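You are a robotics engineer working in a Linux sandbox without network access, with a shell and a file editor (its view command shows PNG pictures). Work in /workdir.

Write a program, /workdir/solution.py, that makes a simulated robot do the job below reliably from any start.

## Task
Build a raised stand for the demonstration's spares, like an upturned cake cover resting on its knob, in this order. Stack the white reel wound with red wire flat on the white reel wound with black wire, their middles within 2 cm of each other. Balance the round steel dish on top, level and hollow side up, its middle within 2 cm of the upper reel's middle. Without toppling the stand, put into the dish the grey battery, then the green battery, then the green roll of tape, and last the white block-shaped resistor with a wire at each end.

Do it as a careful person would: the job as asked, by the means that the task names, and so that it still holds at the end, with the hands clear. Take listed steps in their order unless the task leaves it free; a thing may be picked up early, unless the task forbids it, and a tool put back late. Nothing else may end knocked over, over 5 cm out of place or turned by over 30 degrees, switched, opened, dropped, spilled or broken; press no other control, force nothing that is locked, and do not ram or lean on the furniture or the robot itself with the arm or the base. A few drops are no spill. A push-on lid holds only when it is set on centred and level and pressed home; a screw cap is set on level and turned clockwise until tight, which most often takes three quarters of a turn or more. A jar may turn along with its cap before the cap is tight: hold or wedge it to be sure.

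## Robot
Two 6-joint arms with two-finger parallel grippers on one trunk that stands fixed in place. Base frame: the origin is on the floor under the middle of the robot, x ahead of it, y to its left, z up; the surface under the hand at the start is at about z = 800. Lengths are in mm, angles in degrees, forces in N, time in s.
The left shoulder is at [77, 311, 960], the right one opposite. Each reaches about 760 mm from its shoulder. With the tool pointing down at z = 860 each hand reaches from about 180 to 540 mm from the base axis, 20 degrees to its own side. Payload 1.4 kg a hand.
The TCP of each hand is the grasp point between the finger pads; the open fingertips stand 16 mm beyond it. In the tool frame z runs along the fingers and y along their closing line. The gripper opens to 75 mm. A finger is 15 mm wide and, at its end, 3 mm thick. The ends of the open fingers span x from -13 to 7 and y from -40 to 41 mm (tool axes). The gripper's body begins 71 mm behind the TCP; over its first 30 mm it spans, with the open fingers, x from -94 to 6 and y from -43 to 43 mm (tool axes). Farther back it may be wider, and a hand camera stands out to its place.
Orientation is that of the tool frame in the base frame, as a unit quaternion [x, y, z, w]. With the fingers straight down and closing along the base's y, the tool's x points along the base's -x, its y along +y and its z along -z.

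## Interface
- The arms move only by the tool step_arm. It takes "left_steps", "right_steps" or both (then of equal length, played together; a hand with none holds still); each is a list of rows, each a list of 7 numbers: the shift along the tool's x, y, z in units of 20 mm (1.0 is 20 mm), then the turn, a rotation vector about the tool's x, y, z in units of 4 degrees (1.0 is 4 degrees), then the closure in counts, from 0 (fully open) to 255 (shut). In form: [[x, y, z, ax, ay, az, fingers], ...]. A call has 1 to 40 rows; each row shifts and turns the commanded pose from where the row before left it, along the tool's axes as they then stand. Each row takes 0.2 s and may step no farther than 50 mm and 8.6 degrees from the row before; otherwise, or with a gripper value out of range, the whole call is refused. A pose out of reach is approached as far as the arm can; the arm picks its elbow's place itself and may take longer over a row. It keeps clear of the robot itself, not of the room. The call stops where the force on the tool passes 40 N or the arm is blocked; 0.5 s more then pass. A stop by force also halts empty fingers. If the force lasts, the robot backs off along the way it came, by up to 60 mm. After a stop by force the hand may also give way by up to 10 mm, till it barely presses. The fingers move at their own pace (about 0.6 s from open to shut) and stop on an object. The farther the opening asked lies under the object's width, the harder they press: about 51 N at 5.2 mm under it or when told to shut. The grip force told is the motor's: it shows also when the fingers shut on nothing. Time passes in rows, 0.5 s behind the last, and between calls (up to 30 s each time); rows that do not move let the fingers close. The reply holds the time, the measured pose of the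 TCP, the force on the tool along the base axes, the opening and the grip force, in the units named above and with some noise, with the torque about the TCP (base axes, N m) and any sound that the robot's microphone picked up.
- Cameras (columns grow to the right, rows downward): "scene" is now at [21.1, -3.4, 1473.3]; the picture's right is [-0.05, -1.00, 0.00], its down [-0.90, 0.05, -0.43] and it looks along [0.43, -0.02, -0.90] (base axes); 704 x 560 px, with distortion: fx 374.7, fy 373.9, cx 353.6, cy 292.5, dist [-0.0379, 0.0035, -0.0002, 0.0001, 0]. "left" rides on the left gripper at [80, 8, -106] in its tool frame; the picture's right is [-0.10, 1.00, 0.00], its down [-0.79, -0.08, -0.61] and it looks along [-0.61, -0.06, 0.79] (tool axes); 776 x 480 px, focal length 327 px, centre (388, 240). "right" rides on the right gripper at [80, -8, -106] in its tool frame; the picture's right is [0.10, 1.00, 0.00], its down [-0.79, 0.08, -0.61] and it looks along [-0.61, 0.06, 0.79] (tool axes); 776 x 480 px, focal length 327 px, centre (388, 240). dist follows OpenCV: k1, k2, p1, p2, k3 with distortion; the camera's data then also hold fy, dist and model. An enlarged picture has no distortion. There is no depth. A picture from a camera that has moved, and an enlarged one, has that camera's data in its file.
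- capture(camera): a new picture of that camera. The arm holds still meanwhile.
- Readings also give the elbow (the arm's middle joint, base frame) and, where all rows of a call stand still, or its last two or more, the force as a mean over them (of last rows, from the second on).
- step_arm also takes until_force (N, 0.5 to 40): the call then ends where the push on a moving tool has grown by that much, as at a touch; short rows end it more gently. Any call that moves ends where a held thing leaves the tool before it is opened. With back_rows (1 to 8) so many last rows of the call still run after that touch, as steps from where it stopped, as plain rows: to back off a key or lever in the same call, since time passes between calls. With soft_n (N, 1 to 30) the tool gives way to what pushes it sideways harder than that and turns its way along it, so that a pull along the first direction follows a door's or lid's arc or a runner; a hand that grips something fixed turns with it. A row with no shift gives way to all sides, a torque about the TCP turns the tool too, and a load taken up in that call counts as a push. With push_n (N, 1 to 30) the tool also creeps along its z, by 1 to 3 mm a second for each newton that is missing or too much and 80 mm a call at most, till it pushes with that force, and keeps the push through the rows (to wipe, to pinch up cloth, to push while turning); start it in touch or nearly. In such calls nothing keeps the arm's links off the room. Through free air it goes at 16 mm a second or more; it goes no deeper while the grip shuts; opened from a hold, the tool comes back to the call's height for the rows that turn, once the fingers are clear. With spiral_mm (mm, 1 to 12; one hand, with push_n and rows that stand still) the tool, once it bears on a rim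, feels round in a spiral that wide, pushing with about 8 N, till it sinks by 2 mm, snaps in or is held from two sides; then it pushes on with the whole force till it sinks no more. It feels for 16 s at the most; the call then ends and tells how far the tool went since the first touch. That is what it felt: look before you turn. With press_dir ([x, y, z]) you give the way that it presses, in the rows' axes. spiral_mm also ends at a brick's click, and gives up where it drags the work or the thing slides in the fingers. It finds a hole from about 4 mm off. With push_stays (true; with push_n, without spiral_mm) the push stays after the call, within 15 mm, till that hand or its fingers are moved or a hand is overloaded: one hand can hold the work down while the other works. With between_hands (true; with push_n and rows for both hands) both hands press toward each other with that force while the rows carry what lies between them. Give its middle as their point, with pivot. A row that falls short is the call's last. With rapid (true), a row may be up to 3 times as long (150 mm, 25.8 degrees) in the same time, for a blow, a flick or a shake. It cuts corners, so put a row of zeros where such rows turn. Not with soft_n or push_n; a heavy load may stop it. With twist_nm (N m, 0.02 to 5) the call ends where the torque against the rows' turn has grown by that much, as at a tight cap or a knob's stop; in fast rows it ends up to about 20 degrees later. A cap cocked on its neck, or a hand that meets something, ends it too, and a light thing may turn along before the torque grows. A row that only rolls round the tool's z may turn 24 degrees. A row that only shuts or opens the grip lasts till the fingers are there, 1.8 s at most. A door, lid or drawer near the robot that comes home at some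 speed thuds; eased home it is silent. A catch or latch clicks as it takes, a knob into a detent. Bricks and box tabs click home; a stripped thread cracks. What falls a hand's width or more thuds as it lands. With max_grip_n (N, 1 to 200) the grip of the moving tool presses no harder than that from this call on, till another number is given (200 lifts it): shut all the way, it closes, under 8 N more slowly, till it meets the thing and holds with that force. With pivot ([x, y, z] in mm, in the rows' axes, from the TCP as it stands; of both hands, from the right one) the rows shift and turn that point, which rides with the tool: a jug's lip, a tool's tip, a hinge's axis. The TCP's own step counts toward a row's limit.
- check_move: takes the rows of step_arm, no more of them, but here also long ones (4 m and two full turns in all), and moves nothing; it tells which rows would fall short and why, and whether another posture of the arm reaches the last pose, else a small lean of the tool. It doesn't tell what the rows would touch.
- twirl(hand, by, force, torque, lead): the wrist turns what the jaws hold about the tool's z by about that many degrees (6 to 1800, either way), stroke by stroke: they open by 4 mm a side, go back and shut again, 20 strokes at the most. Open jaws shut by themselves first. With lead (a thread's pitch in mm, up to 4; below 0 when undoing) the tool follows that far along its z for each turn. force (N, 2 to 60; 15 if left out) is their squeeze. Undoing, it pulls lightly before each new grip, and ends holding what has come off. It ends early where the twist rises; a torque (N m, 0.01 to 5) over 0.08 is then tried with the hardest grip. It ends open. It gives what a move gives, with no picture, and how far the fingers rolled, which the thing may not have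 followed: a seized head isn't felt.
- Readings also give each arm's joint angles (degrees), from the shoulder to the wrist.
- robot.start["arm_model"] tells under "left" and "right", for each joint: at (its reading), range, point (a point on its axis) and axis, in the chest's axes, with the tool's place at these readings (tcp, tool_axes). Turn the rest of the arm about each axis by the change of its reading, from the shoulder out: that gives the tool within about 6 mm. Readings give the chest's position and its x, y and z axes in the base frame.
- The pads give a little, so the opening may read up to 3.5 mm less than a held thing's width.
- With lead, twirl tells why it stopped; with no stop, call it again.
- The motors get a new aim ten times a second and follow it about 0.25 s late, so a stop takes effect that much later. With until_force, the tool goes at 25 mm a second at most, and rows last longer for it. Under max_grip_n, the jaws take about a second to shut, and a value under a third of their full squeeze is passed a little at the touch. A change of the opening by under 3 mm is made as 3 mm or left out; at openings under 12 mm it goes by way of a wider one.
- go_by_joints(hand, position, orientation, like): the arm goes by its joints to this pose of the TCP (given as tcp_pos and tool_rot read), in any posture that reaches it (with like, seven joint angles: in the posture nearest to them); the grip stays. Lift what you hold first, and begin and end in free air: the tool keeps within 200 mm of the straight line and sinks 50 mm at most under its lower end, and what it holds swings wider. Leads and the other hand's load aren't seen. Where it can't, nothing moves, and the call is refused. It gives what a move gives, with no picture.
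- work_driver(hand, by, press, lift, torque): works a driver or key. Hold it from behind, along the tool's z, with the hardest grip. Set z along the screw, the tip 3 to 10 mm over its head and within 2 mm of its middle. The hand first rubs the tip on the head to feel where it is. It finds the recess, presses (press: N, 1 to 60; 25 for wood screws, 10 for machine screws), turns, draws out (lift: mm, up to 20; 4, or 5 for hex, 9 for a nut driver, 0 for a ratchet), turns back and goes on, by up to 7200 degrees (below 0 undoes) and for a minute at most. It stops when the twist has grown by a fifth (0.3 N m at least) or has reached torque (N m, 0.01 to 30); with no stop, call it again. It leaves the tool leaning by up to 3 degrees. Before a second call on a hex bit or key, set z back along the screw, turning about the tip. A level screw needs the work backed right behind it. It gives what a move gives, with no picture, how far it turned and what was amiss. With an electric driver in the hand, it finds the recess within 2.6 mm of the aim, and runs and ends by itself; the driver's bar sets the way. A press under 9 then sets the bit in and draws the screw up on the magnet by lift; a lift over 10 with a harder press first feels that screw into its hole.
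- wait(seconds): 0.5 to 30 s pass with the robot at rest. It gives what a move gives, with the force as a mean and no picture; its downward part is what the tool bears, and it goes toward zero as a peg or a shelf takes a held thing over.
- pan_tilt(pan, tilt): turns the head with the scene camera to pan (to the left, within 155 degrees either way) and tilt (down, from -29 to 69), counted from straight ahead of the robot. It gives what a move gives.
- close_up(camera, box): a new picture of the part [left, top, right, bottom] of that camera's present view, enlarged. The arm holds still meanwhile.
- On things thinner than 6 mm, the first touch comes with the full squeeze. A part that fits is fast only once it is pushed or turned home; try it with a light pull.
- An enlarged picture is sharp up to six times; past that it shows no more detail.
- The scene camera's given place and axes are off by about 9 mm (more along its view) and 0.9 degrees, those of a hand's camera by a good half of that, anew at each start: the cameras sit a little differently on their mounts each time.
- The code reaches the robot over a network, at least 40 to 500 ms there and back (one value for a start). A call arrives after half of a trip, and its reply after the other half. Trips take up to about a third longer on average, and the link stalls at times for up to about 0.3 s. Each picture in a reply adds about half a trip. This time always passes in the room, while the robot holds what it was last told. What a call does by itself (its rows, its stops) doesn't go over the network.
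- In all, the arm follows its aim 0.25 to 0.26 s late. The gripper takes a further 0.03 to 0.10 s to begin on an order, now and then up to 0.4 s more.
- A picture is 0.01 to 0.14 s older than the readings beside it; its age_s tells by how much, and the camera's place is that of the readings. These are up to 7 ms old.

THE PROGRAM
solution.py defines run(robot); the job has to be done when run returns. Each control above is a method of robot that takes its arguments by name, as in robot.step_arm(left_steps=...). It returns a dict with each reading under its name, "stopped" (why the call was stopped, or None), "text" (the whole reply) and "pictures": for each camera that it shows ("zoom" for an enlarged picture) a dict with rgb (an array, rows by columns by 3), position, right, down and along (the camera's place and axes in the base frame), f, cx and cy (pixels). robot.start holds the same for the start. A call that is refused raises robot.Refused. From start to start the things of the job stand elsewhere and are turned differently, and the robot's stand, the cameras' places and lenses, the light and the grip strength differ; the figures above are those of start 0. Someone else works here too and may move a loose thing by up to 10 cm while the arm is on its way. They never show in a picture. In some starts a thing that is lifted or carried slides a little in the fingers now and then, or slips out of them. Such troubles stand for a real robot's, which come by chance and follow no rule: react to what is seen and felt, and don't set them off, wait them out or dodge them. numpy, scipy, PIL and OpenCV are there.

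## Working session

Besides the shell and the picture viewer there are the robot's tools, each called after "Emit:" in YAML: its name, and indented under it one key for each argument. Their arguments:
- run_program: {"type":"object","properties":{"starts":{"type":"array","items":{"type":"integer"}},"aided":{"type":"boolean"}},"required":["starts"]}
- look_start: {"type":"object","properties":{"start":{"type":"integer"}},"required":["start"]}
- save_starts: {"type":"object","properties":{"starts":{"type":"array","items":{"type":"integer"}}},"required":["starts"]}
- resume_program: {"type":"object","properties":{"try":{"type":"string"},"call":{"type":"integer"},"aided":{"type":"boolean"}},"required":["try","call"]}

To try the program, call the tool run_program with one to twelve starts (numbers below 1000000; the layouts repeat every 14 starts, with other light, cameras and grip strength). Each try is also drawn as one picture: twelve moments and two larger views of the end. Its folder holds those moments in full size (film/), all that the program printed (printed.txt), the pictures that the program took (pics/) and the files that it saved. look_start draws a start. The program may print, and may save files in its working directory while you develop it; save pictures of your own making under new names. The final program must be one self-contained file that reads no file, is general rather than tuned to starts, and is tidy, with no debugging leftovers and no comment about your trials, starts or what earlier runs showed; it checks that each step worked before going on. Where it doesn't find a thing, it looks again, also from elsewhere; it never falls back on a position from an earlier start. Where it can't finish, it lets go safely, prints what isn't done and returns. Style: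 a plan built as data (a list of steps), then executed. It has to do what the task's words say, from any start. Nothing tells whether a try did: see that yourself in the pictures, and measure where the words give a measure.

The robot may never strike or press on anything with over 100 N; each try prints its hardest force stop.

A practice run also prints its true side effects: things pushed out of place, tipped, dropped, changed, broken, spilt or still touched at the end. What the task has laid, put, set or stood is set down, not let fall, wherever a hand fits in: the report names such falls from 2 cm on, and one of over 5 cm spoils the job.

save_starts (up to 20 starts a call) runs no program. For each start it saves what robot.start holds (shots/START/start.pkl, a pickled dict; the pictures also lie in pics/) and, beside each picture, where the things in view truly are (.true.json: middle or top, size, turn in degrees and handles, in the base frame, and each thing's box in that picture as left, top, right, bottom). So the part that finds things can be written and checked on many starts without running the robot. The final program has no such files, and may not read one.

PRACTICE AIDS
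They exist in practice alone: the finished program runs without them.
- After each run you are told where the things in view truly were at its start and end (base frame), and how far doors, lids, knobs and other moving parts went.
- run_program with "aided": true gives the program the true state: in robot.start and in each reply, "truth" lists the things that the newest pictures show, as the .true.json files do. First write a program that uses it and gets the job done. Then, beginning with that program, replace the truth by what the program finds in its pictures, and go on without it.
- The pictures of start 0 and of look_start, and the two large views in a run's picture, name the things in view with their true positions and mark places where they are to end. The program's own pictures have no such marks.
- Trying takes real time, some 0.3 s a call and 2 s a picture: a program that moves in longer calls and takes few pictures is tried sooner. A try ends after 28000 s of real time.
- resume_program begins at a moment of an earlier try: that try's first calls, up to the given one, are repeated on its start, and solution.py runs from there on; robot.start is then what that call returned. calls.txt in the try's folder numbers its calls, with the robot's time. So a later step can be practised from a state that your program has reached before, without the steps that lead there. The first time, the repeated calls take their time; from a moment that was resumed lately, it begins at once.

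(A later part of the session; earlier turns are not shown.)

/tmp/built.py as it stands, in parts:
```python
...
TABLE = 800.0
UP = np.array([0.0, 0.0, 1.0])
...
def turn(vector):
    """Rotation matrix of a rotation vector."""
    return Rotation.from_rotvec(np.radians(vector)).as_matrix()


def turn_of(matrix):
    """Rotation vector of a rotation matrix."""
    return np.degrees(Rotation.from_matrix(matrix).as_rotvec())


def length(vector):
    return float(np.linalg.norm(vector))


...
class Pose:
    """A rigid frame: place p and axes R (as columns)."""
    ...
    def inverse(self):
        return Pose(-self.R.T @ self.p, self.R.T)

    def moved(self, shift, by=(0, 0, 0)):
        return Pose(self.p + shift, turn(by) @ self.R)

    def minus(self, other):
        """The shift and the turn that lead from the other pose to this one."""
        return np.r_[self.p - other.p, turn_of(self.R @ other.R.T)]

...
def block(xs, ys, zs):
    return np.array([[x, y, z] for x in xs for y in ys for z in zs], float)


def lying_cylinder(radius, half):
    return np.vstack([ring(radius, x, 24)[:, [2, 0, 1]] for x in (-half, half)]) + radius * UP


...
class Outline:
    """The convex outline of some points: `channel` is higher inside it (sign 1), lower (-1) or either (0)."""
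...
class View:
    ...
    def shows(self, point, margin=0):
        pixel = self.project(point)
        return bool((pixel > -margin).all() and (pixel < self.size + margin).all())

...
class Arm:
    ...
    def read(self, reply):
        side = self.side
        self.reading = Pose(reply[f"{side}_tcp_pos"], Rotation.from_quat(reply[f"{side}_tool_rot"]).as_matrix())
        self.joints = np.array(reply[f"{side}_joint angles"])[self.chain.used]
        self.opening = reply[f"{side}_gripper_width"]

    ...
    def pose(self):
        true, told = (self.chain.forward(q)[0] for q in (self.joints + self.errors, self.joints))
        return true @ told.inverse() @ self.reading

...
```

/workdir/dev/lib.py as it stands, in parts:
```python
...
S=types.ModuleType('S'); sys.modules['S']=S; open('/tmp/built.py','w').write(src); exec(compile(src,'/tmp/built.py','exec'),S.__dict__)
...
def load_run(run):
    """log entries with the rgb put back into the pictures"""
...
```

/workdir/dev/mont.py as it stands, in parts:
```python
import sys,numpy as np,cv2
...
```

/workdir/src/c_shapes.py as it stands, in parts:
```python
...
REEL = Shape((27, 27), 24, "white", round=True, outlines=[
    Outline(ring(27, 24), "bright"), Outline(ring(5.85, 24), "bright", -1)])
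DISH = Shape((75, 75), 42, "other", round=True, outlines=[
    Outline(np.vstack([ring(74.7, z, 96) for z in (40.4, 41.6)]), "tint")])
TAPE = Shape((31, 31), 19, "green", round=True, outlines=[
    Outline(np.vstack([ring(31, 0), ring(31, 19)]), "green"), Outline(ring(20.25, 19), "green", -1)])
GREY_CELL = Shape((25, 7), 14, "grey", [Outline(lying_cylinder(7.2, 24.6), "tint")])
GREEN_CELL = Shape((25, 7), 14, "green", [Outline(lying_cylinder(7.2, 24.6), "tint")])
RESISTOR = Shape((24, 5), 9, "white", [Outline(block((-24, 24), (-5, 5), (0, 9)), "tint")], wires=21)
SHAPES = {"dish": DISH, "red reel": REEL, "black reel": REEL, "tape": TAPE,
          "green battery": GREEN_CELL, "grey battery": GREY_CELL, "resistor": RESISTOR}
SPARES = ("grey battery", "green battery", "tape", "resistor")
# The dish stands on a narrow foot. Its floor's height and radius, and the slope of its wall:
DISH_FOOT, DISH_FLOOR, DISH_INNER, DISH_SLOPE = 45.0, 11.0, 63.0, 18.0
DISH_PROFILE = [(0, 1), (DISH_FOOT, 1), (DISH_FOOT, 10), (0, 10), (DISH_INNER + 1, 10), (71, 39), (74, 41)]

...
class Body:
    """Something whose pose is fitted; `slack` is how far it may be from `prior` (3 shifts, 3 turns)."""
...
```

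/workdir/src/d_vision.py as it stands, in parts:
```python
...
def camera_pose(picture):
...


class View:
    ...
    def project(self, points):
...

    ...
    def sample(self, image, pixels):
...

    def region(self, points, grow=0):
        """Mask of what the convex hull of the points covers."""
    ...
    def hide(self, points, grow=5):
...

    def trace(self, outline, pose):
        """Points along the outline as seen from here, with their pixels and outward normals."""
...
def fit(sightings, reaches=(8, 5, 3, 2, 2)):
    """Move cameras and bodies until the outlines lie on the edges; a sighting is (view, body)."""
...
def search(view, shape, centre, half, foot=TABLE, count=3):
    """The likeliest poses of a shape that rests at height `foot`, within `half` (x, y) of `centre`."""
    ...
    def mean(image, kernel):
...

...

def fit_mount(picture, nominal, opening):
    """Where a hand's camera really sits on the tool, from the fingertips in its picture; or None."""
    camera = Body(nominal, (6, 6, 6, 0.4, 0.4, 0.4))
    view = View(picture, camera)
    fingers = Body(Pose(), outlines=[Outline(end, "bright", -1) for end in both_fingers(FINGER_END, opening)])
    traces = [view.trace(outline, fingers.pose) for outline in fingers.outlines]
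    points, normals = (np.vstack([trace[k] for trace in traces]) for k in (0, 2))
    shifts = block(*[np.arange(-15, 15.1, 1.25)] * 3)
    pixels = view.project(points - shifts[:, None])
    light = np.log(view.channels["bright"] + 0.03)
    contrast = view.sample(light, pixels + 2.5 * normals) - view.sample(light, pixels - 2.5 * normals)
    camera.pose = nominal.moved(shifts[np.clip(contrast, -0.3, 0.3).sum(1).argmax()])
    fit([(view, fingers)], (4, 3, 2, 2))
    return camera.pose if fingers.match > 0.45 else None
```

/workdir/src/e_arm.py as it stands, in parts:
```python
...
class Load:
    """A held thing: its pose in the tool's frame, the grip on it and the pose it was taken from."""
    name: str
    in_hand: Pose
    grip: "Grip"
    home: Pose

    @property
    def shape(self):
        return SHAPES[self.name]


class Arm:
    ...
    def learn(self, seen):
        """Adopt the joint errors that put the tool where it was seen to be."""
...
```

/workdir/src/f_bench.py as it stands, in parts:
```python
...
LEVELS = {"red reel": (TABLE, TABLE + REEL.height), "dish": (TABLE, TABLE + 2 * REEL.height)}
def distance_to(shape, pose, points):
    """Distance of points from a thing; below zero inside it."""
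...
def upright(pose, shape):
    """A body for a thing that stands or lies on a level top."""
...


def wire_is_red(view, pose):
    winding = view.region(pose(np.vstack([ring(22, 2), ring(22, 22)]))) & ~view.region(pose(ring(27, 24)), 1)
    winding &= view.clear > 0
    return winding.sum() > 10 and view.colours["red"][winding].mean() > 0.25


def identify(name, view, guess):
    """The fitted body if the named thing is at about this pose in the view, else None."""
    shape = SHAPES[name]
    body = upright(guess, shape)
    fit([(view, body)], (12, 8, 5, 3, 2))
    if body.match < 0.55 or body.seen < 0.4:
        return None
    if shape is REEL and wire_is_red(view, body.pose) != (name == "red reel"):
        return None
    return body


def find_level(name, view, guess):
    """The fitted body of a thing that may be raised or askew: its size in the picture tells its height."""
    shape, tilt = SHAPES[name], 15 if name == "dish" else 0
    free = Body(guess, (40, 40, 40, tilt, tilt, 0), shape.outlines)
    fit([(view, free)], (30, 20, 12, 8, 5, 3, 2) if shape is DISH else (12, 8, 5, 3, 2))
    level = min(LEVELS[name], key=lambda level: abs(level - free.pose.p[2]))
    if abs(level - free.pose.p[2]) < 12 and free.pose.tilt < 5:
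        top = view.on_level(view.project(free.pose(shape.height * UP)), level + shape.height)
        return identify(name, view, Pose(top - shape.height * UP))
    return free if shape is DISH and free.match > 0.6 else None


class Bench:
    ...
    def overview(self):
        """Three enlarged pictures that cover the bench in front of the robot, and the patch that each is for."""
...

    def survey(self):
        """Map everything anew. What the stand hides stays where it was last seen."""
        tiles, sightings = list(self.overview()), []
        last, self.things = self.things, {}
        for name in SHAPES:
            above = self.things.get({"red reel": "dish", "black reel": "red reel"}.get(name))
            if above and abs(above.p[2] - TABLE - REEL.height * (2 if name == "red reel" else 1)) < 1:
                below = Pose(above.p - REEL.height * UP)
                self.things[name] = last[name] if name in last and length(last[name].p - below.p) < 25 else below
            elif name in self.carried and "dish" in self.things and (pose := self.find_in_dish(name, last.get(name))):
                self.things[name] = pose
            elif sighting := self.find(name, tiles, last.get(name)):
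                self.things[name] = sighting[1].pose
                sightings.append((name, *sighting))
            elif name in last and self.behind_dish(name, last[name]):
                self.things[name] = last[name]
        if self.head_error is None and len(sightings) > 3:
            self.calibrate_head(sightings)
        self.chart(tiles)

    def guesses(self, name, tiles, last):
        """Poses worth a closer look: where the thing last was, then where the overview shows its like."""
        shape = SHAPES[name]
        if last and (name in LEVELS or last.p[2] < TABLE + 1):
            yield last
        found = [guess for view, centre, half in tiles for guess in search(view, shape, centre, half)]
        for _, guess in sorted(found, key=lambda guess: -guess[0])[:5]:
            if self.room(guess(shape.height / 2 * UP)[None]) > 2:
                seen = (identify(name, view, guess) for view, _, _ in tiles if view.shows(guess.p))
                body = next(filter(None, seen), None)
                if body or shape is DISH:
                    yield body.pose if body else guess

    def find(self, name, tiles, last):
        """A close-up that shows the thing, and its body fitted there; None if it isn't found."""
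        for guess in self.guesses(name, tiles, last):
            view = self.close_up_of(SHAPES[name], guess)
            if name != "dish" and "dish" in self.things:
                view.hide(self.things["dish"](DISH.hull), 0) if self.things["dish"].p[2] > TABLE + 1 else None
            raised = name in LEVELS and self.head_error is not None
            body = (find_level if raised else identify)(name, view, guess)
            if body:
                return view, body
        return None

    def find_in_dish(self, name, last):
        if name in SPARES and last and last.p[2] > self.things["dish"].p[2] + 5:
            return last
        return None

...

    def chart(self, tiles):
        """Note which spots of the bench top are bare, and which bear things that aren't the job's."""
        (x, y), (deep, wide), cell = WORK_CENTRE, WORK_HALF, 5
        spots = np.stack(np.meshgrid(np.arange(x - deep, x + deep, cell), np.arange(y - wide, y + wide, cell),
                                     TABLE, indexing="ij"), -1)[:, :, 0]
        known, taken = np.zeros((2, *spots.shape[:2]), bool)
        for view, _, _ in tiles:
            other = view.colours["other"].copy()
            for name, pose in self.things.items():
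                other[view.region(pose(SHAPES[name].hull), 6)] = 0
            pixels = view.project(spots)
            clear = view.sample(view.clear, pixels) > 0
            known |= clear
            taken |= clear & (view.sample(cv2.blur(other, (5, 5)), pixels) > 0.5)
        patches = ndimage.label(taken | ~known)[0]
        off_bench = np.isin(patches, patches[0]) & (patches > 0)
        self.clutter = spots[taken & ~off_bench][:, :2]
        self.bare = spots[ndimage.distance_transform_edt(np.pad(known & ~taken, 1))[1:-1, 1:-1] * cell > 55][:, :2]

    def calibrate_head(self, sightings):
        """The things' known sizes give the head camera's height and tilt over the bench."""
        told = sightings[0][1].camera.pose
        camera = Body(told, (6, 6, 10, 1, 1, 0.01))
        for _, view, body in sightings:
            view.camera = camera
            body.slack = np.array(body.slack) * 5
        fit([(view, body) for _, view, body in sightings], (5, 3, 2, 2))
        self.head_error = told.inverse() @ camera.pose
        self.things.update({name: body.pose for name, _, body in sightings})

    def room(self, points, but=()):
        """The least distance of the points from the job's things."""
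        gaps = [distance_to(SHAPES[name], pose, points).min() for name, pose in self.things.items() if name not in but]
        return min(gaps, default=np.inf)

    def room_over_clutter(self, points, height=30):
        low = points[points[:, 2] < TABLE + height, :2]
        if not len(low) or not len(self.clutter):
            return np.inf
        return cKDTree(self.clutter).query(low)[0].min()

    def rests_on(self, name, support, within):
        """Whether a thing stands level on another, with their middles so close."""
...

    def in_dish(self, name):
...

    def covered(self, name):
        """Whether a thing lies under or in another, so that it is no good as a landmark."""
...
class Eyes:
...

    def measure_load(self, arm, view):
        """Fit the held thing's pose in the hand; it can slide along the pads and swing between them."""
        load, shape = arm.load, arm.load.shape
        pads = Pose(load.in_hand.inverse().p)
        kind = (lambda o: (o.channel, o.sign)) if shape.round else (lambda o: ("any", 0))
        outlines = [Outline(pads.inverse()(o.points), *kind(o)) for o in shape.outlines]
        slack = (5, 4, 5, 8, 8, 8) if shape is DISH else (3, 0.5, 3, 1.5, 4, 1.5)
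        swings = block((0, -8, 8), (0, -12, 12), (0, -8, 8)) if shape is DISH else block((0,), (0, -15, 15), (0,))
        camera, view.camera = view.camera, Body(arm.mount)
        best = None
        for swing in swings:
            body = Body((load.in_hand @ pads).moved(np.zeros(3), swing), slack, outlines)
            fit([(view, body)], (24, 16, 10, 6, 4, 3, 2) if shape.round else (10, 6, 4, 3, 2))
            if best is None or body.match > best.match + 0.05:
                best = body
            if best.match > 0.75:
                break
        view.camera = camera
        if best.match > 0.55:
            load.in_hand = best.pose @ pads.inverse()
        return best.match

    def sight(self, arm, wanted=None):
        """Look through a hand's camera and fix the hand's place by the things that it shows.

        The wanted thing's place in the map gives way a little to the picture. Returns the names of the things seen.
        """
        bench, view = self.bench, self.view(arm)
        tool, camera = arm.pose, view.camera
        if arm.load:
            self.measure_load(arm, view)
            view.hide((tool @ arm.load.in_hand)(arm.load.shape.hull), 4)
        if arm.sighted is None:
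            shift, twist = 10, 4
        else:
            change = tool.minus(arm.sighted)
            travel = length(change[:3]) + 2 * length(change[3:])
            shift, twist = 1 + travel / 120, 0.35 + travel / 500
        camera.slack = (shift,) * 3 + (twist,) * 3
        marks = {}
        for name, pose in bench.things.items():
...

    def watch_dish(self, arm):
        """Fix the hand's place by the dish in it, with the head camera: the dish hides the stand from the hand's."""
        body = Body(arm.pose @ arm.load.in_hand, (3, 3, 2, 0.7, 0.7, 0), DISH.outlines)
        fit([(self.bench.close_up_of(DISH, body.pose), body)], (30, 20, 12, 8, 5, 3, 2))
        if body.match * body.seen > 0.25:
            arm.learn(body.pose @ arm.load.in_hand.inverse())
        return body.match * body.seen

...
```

View /tmp/m1.png

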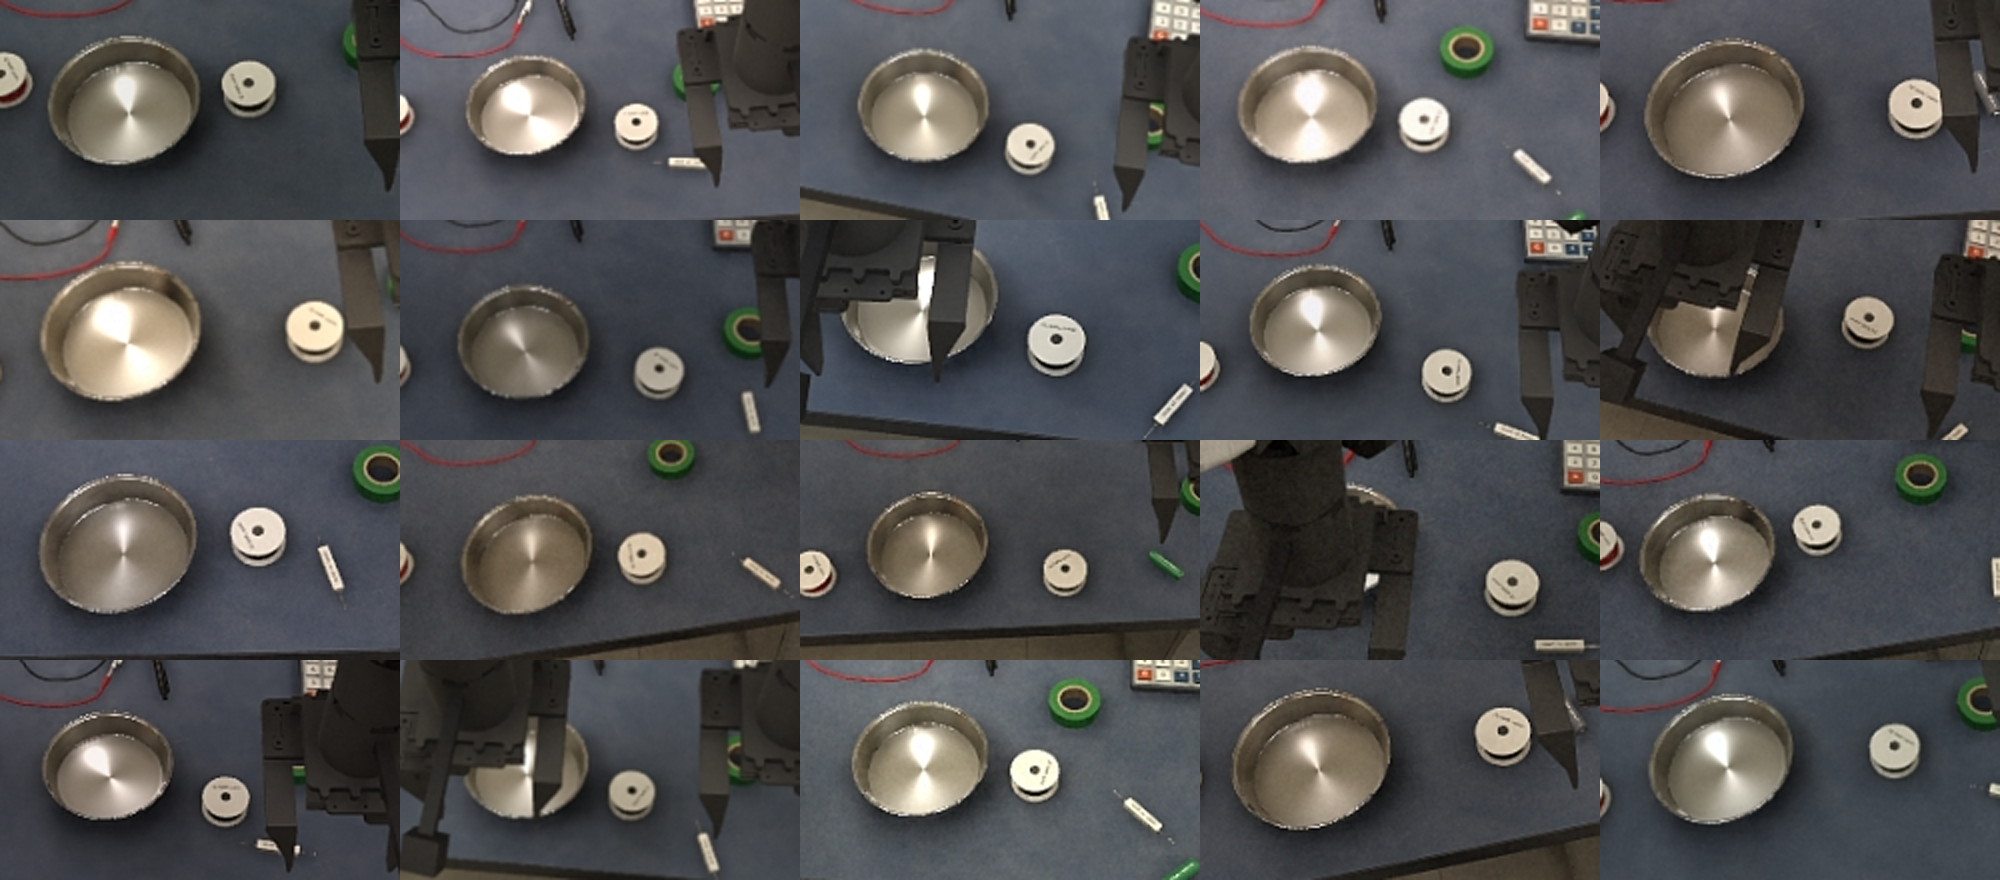

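```bash
cd /workdir && cp -r src src_v2 && cat > /tmp/ed.py <<'E'
import re
def sub(f,a,b,n=1):
    s=open(f).read(); assert s.count(a)>=1,(f,a); assert n!=1 or s.count(a)==1,(f,a,s.count(a)); open(f,'w').write(s.replace(a,b))
def between(f,a,b,new):
    s=open(f).read(); i=s.index(a); j=s.index(b,i+1) if b else len(s); open(f,'w').write(s[:i]+new+s[j:])
E
cp /tmp/ed.py dev/ed.py; cat > /tmp/e1.py <<'E'
from ed import *
f='src/c_shapes.py'
sub(f,'lying_cylinder(7.2, 24.6)','lying_cylinder(7.2, 24.2)',0)
sub(f,'DISH_FOOT, DISH_FLOOR, DISH_INNER, DISH_SLOPE = 45.0, 11.0, 63.0, 18.0','DISH_FOOT, DISH_FLOOR, DISH_INNER, DISH_SLOPE = 45.0, 14.0, 63.5, 18.0')
sub(f,'(DISH_INNER + 1, 10)','(DISH_INNER, 10)')
f='src/d_vision.py'
sub(f,'def fit_mount(','''def search_near(view, shape, pose, window):
    """The shape's likeliest pose within a window round this one; None if nothing like it is there."""
    guesses = [guess for score, guess in search(view, shape, pose.p[:2], (window, window), pose.p[2]) if score > 0.4]
    return next((guess for guess in guesses if length(guess.p - pose.p) < 1.5 * window), None)


def search_edges(view, shape, places):
    """For a ground of any colour: the pose, at one of the places, with the most edge round the shape's colour."""
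    middle = places.mean(0)
    shifts = (view.project(places) - view.project(middle))[:, None]
    best = (0, None)
    for yaw in [0] if shape.round else range(0, 180, 6):
        _, pixels, normals = view.trace(shape.outlines[0], Pose(middle, turn(UP * yaw)))
        outside, inside, body = (pixels + shifts + step * normals for step in (3, -3, -7))
        step = view.sample(view.channels["any"], outside) - view.sample(view.channels["any"], inside)
        own = view.sample(view.colours[shape.colour], body) * view.sample(view.clear, body)
        score = np.minimum(np.linalg.norm(step, axis=2) / 0.08, 1).mean(1) * own.mean(1)
        best = max(best, (score.max(), Pose(places[score.argmax()], turn(UP * yaw))), key=lambda option: option[0])
    return best


def fit_mount(''')
f='src/f_bench.py'
sub(f,'''    body = upright(guess, shape)
    fit([(view, body)], (12, 8, 5, 3, 2))
    if body.match''','''    body = upright(guess if shape.round else search_near(view, shape, guess, 15) or guess, shape)
    fit([(view, body)], (12, 8, 5, 3, 2))
    if body.match''')
between(f,'    def survey(self):','    def guesses(','''    def survey(self):
        """Map everything anew. What the stand hides stays where it was last seen."""
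        tiles, sightings = list(self.overview()), {}
        last, self.things = self.things, {}
        for name in SHAPES:
            if pose := self.under_stand(name, last.get(name)) or self.find_in_dish(name, sightings):
                self.things[name] = pose
            elif sighting := self.find(name, tiles, last.get(name)):
                self.things[name], sightings[name] = sighting[1].pose, sighting
            elif name in last and self.dish_may_hide(name, last[name]):
                self.things[name] = last[name]
        if self.head_error is None and len(sightings) > 3:
            self.calibrate_head(sightings)
        self.chart(tiles)

    def under_stand(self, name, last):
        """The pose of a reel that bears the next part of the stand, and so is hidden by it."""
        above = {"red reel": "dish", "black reel": "red reel"}.get(name)
        if above not in self.things or abs(self.things[above].p[2] - LEVELS[above][1]) > 1:
            return None
        below = Pose(self.things[above].p - REEL.height * UP)
        return last if last and length(last.p - below.p) < 25 else below

''')
sub(f,'''            if name != "dish" and "dish" in self.things:
                view.hide(self.things["dish"](DISH.hull), 0) if self.things["dish"].p[2] > TABLE + 1 else None
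''','''            if self.rests_on("dish", "red reel", 30):
                view.hide(self.things["dish"](DISH.hull), 0)
''')
between(f,'    def find_in_dish(','    def chart(','''    def find_in_dish(self, name, sightings):
        """The pose of a spare that has been carried and now shows in the dish, on its floor or on the tape."""
        if name not in SPARES or name not in self.carried or "dish" not in sightings:
            return None
        shape, view, dish = SHAPES[name], sightings["dish"][0], self.things["dish"]
        grid = block(*[np.arange(-54, 55, 1.5)] * 2, (0,))
        places = [dish(grid[np.hypot(*grid.T[:2]) < DISH_INNER - shape.half[1]] + DISH_FLOOR * UP)]
        if shape is RESISTOR and self.in_dish("tape"):
            places.append(self.things["tape"](grid[np.hypot(*grid.T[:2]) < 28] + TAPE.height * UP))
        score, guess = max((search_edges(view, shape, level) for level in places), key=lambda option: option[0])
        if score < 0.3:
            return None
        body = Body(guess, (2, 2, 0, 0, 0, 0 if shape.round else 4), any_edges(shape.outlines))
        fit([(view, body)], (5, 3, 2, 2))
        if body.match < 0.5:
            return None
        if not shape.round:
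            view.hide(body.pose(shape.outlines[0].points), 0)
        return body.pose

    def dish_may_hide(self, name, pose):
        """Whether a thing lies in the dish or, for the head camera, a good part of it behind the dish."""
        if "dish" not in self.things or name not in SPARES:
            return False
        thing = self.head.region(pose(SHAPES[name].hull))
        return (thing & self.head.region(self.things["dish"](DISH.hull))).sum() > 0.3 * thing.sum()

''')
sub(f,'''        told = sightings[0][1].camera.pose
        camera = Body(told, (6, 6, 10, 1, 1, 0.01))
        for _, view, body in sightings:''','''        told = self.head.camera.pose
        camera = Body(told, (6, 6, 10, 1, 1, 0.01))
        for view, body in sightings.values():''')
E
./py /tmp/e1.py; cat > /tmp/t3.py <<'E'
from lib import *
L=load_run('runs/008_start0')
k=0
for c,a,r in L:
    if c in('close_up','capture') and 'zoom' in r['pictures'] or c=='capture' and 'scene' in r['pictures']:
        p=list(r['pictures'].values())[0]; P=S.camera_pose(p); print(a,P.p,S.turn_of(P.R),p['f'],p['cx'],p['cy']); k+=1
        if k>6: break
E
./py /tmp/t3.py
```

```text
{'camera': 'scene'} [  29.6    0.1 1481. ] [-109.23  109.14  -31.25] 374.7 353.6 292.5
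{'camera': 'scene', 'box': [5, 189, 302, 426]} [  29.6    0.1 1481. ] [-109.23  109.14  -31.25] 850.0 821.1 245.6
{'camera': 'scene', 'box': [214, 197, 491, 418]} [  29.6    0.1 1481. ] [-109.23  109.14  -31.25] 943.4 354.8 243.1
{'camera': 'scene', 'box': [404, 189, 701, 426]} [  29.6    0.1 1481. ] [-109.23  109.14  -31.25] 851.0 -114.7 245.7
{'camera': 'scene', 'box': [227, 246, 353, 346]} [  29.6    0.1 1481. ] [-109.23  109.14  -31.25] 2083.2 707.3 261.8
{'camera': 'scene', 'box': [173, 231, 291, 324]} [  29.6    0.1 1481. ] [-109.23  109.14  -31.25] 2203.3 1072.3 370.7
{'camera': 'scene', 'box': [294, 241, 411, 334]} [  29.6    0.1 1481. ] [-109.23  109.14  -31.25] 2249.8 358.5 311.5
```

```bash
cd /workdir && cat > /tmp/e2.py <<'E'
from ed import *
f='src/f_bench.py'
sub(f,'''        told = self.head.camera.pose
        camera = Body(told, (6, 6, 10, 1, 1, 0.01))
        for view, body in sightings.values():
            view.camera = camera
            body.slack = np.array(body.slack) * 5
        fit([(view, body) for _, view, body in sightings], (5, 3, 2, 2))
        self.head_error = told.inverse() @ camera.pose
        self.things.update({name: body.pose for name, _, body in sightings})
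''','''        told = self.head.camera.pose
        camera = Body(told, (6, 6, 10, 1, 1, 0.01))
        for view, body in sightings.values():
            view.camera = camera
            body.slack = np.array(body.slack) * 5
        fit(list(sightings.values()), (5, 3, 2, 2))
        self.head_error = told.inverse() @ camera.pose
        self.things.update({name: body.pose for name, (_, body) in sightings.items()})
''')
between(f,'    def room(self','    def room_over_clutter','''    def gaps(self, points, but=()):
        """The distance of each point from the nearest of the job's things."""
        gaps = [distance_to(SHAPES[name], pose, points) for name, pose in self.things.items() if name not in but]
        return np.min([*gaps, np.full(len(points), np.inf)], 0)

    def room(self, points, but=()):
        return self.gaps(points, but).min()

''')
sub(f,'''        places = [dish(grid[np.hypot(*grid.T[:2]) < DISH_INNER - shape.half[1]] + DISH_FLOOR * UP)]
''','''        floor = dish(grid[np.hypot(*grid.T[:2]) < DISH_INNER - shape.half[1]] + DISH_FLOOR * UP)
        places = [floor[self.gaps(floor + 4 * UP, ["dish"]) > 2]]
''')
sub(f,'''        if body.match < 0.5:
            return None
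        if not shape.round:
            view.hide(body.pose(shape.outlines[0].points), 0)
        return body.pose
''','''        return body.pose if body.match > 0.5 else None
''')
sub(f,'''def wire_is_red(''','''def any_edges(outlines):
    return [Outline(outline.points, "any", 0) for outline in outlines]


def wire_is_red(''')
between(f,'    def measure_load(','    def watch_dish(','''    def measure_load(self, arm, view):
        """Fit the held thing's pose in the hand: it can slide along the pads and swing between them."""
        load, shape = arm.load, arm.load.shape
        camera, view.camera = view.camera, Body(arm.mount)
        in_hand, match = (self.fit_round_load if shape.round else self.fit_long_load)(load, view)
        view.camera = camera
        if match > 0.55:
            load.in_hand = in_hand
        return match

    def fit_round_load(self, load, view):
        shape, pads, best = load.shape, Pose(load.in_hand.inverse().p), None
        outlines = [Outline(pads.inverse()(o.points), o.channel, o.sign) for o in shape.outlines]
        slack = (5, 4, 5, 8, 8, 8) if shape is DISH else (3, 0.5, 3, 1.5, 4, 1.5)
        for swing in block((0, -8, 8), (0, -12, 12), (0, -8, 8)) if shape is DISH else block((0,), (0, -15, 15), (0,)):
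            body = Body((load.in_hand @ pads).moved(np.zeros(3), swing), slack, outlines)
            fit([(view, body)], (24, 16, 10, 6, 4, 3, 2))
            if best is None or body.match > best.match + 0.05:
                best = body
            if best.match > 0.75:
                break
        return best.pose @ pads.inverse(), best.match

    def fit_long_load(self, load, view):
        """Only its near end shows. Whichever way that has moved, one end hangs lower by as much."""
        taken = load.as_taken
        down, best = -taken.R[:, 2], (0, 0)
        for sunk in sorted(np.arange(-8, 8.1, 0.5), key=abs):
            body = Body(taken.moved(sunk * down), (0, 0.5, 0, 0, 0, 0), any_edges(load.shape.outlines))
            fit([(view, body)], (2,))
            if body.match > best[0] + 0.02:
                best = (body.match, abs(sunk))
        return taken.moved(best[1] * down), best[0]

    def sight(self, arm, wanted=None):
        """Look through a hand's camera and fix the hand's place by the things that it shows.

        The wanted thing's place in the map gives way a little to the picture. Returns the names of the things seen.
        """
        bench, view = self.bench, self.view(arm)
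        tool, camera = arm.pose, view.camera
        if arm.load:
            self.measure_load(arm, view)
            view.hide((tool @ arm.load.in_hand)(arm.load.shape.hull), 4)
        if arm.sighted is None:
            shift, twist = 10, 4
        else:
            change = tool.minus(arm.sighted)
            travel = length(change[:3]) + 2 * length(change[3:])
            shift, twist = 1 + travel / 120, 0.35 + travel / 500
        camera.slack = (shift,) * 3 + (twist,) * 3
        marks = {name: pose for name, pose in bench.things.items()
                 if view.shows(pose.p, 60) and length(pose.p - camera.pose.p) < 450 and not bench.covered(name)}
        starts = [camera.prior, self.roughly(view, marks, 12 + 12 * twist)]
        seen, bodies = max((self.align(view, start, marks, wanted) for start in starts),
                           key=lambda fitted: sum(body.match * body.seen for body in fitted[1].values()))
        if bodies:
            arm.learn(seen @ arm.mount.inverse())
        if wanted in bodies:
            bench.things[wanted] = bodies[wanted].pose
        return set(bodies)

    def roughly(self, view, marks, window):
        """The camera's pose that lays the mapped things over the like patches of colour near them."""
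        camera, mapped, pixels = view.camera, [], []
        for name, pose in marks.items():
            if guess := search_near(view, SHAPES[name], pose, window):
                top = SHAPES[name].height * 0.8 * UP
                mapped.append(pose.p + top)
                pixels.append(view.project(guess.p + top))

        def misses(change):
            camera.pose = camera.prior.moved(change[:3], change[3:])
            return np.r_[(view.project(mapped) - pixels).ravel() / 2.5, change / camera.slack]

        change = least_squares(misses, np.zeros(6), loss="soft_l1").x if mapped else np.zeros(6)
        return camera.prior.moved(change[:3], change[3:])

    def align(self, view, start, marks, wanted):
        """Fit the camera to the things' edges; returns its pose and the bodies that agree with the picture."""
        view.camera.pose, bodies = start, {}
        for name, pose in marks.items():
            shape, give = SHAPES[name], 1.5 if name == wanted else 0.8
            bodies[name] = Body(pose, (give, give, 0, 0, 0, 0 if shape.round else 3 * give), shape.outlines)
        for reaches in ((14, 10, 7, 5, 3), (3, 2, 2)):
            if bodies:
                fit([(view, body) for body in bodies.values()], reaches)
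            bodies = {name: body for name, body in bodies.items() if agrees(view, SHAPES[name], body)}
        return view.camera.pose, bodies

''')
sub(f,'''def find_level(''','''def agrees(view, shape, body):
    """Whether a picture bears out a fitted body. A long thing's sides fit even if it has shifted along them."""
    if body.match < 0.45 or body.seen < 0.15:
        return False
    patch = body.pose if shape.round else search_near(view, shape, body.pose, 15)
    return patch is not None and length(patch.p - body.pose.p) < 8


def find_level(''')
f='src/e_arm.py'
sub(f,'''    home: Pose

''','''    home: Pose

    def __post_init__(self):
        self.as_taken = self.in_hand

''')
E
./py /tmp/e2.py; cat > dev/replay.py <<'E'
"""replay the sights of a run offline with the present code"""
from lib import *
import sys
run=sys.argv[1]
L=load_run(run)
print(len(L), [ (i,L[i][0]) for i in range(8)])
E
./py dev/replay.py runs/008_start0; sed -n 40,52p runs/008_start0/printed.txt
```

```text
630 [(0, 'step_arm'), (1, 'step_arm'), (2, 'step_arm'), (3, 'step_arm'), (4, 'pan_tilt'), (5, 'capture'), (6, 'close_up'), (7, 'close_up')]
[102 111s] CHOOSE ('grey battery', 'dish') ('right', 'yaw 89 lean 22 side 0', 'room 64') 5.5s
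[104 123s]   sight right None fix [ 1.   1.2  3.2 -0.2 -1.9 -1.4] [dish:1.0 !tape !grey  resis:1.0]
[106 128s]   sight right grey battery fix [-1.9 -4.5 -5.6 -0.1 -1.1  0.3] [tape:1.0 grey :0.9 resis:1.0]
[109 131s]   sight right grey battery fix [ 0.4 -0.9 -0.9 -0.2  0.1 -0.1] [grey :0.8 resis:1.0]
[112 134s]   sight right grey battery fix [ 0.3 -0.2 -0.  -0.  -0.  -0. ] [grey :0.8 resis:1.0]
[114 137s]   grip right (0,) 12.9 moved [-0.1  0.3 -1.7] | true [546.0, -266.0, 807.0] tilt 0 yaw -90.0
[116 139s]   sight right None fix [ 0.1  0.1 -0.1 -0.   0.  -0.1] [resis:1.0] load 0.81 d[ 0.6  0.   0.9 -0.   3.8  0. ] at [ 542.1 -266.8  823.2] tilt 4.1 | true [541.0, -266.0, 826.0] tilt 2 yaw -90.0
[116 139s] LEAVE grey battery dish [  3. -36.  18.] yaw 20 lean 26 side -10 wall 13 room 12
[118 144s]   sight right dish fix [ 0.3  4.9  0.1 -0.5  0.9  0.5] [dish:1.0 tape:1.0] load 0.86 d[-0.4  0.1 -1.5 -0.1 -1.7  0.1] at [456.2 -20.4 933.3] tilt 9.7 | true [450.0, -18.0, 935.0] tilt 10 yaw -159.0 RELERR [ 2.4  1.8 -1.7]
[121 147s]   sight right dish fix [-0.8  1.7  0.1  0.   0.   0.2] [dish:1.0 tape:1.0] load 0.90 d[-0.7 -0.   1.1 -0.  -0.9 -0.1] at [459.3 -26.6 905.6] tilt 10.2 | true [452.0, -24.0, 908.0] tilt 10 yaw -159.0 RELERR [ 3.5  2.1 -2.4]
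[124 150s]   sight right dish fix [-0.1  0.1  0.6 -0.   0.   0. ] [!dish tape:1.0] load 0.95 d[-1.3  0.2  1.2 -0.2 -1.4  0.2] at [460.7 -32.2 885.1] tilt 9.7 | true [453.0, -30.0, 888.0] tilt 10 yaw -160.0 RELERR [ 3.9  2.6 -2.9]
Trying to put the grey battery into the dish: the dish isn't where it was
[125 152s] LEAVE grey battery None [ 545.5 -266.5  807. ] yaw 90 lean 22 side -0 
```

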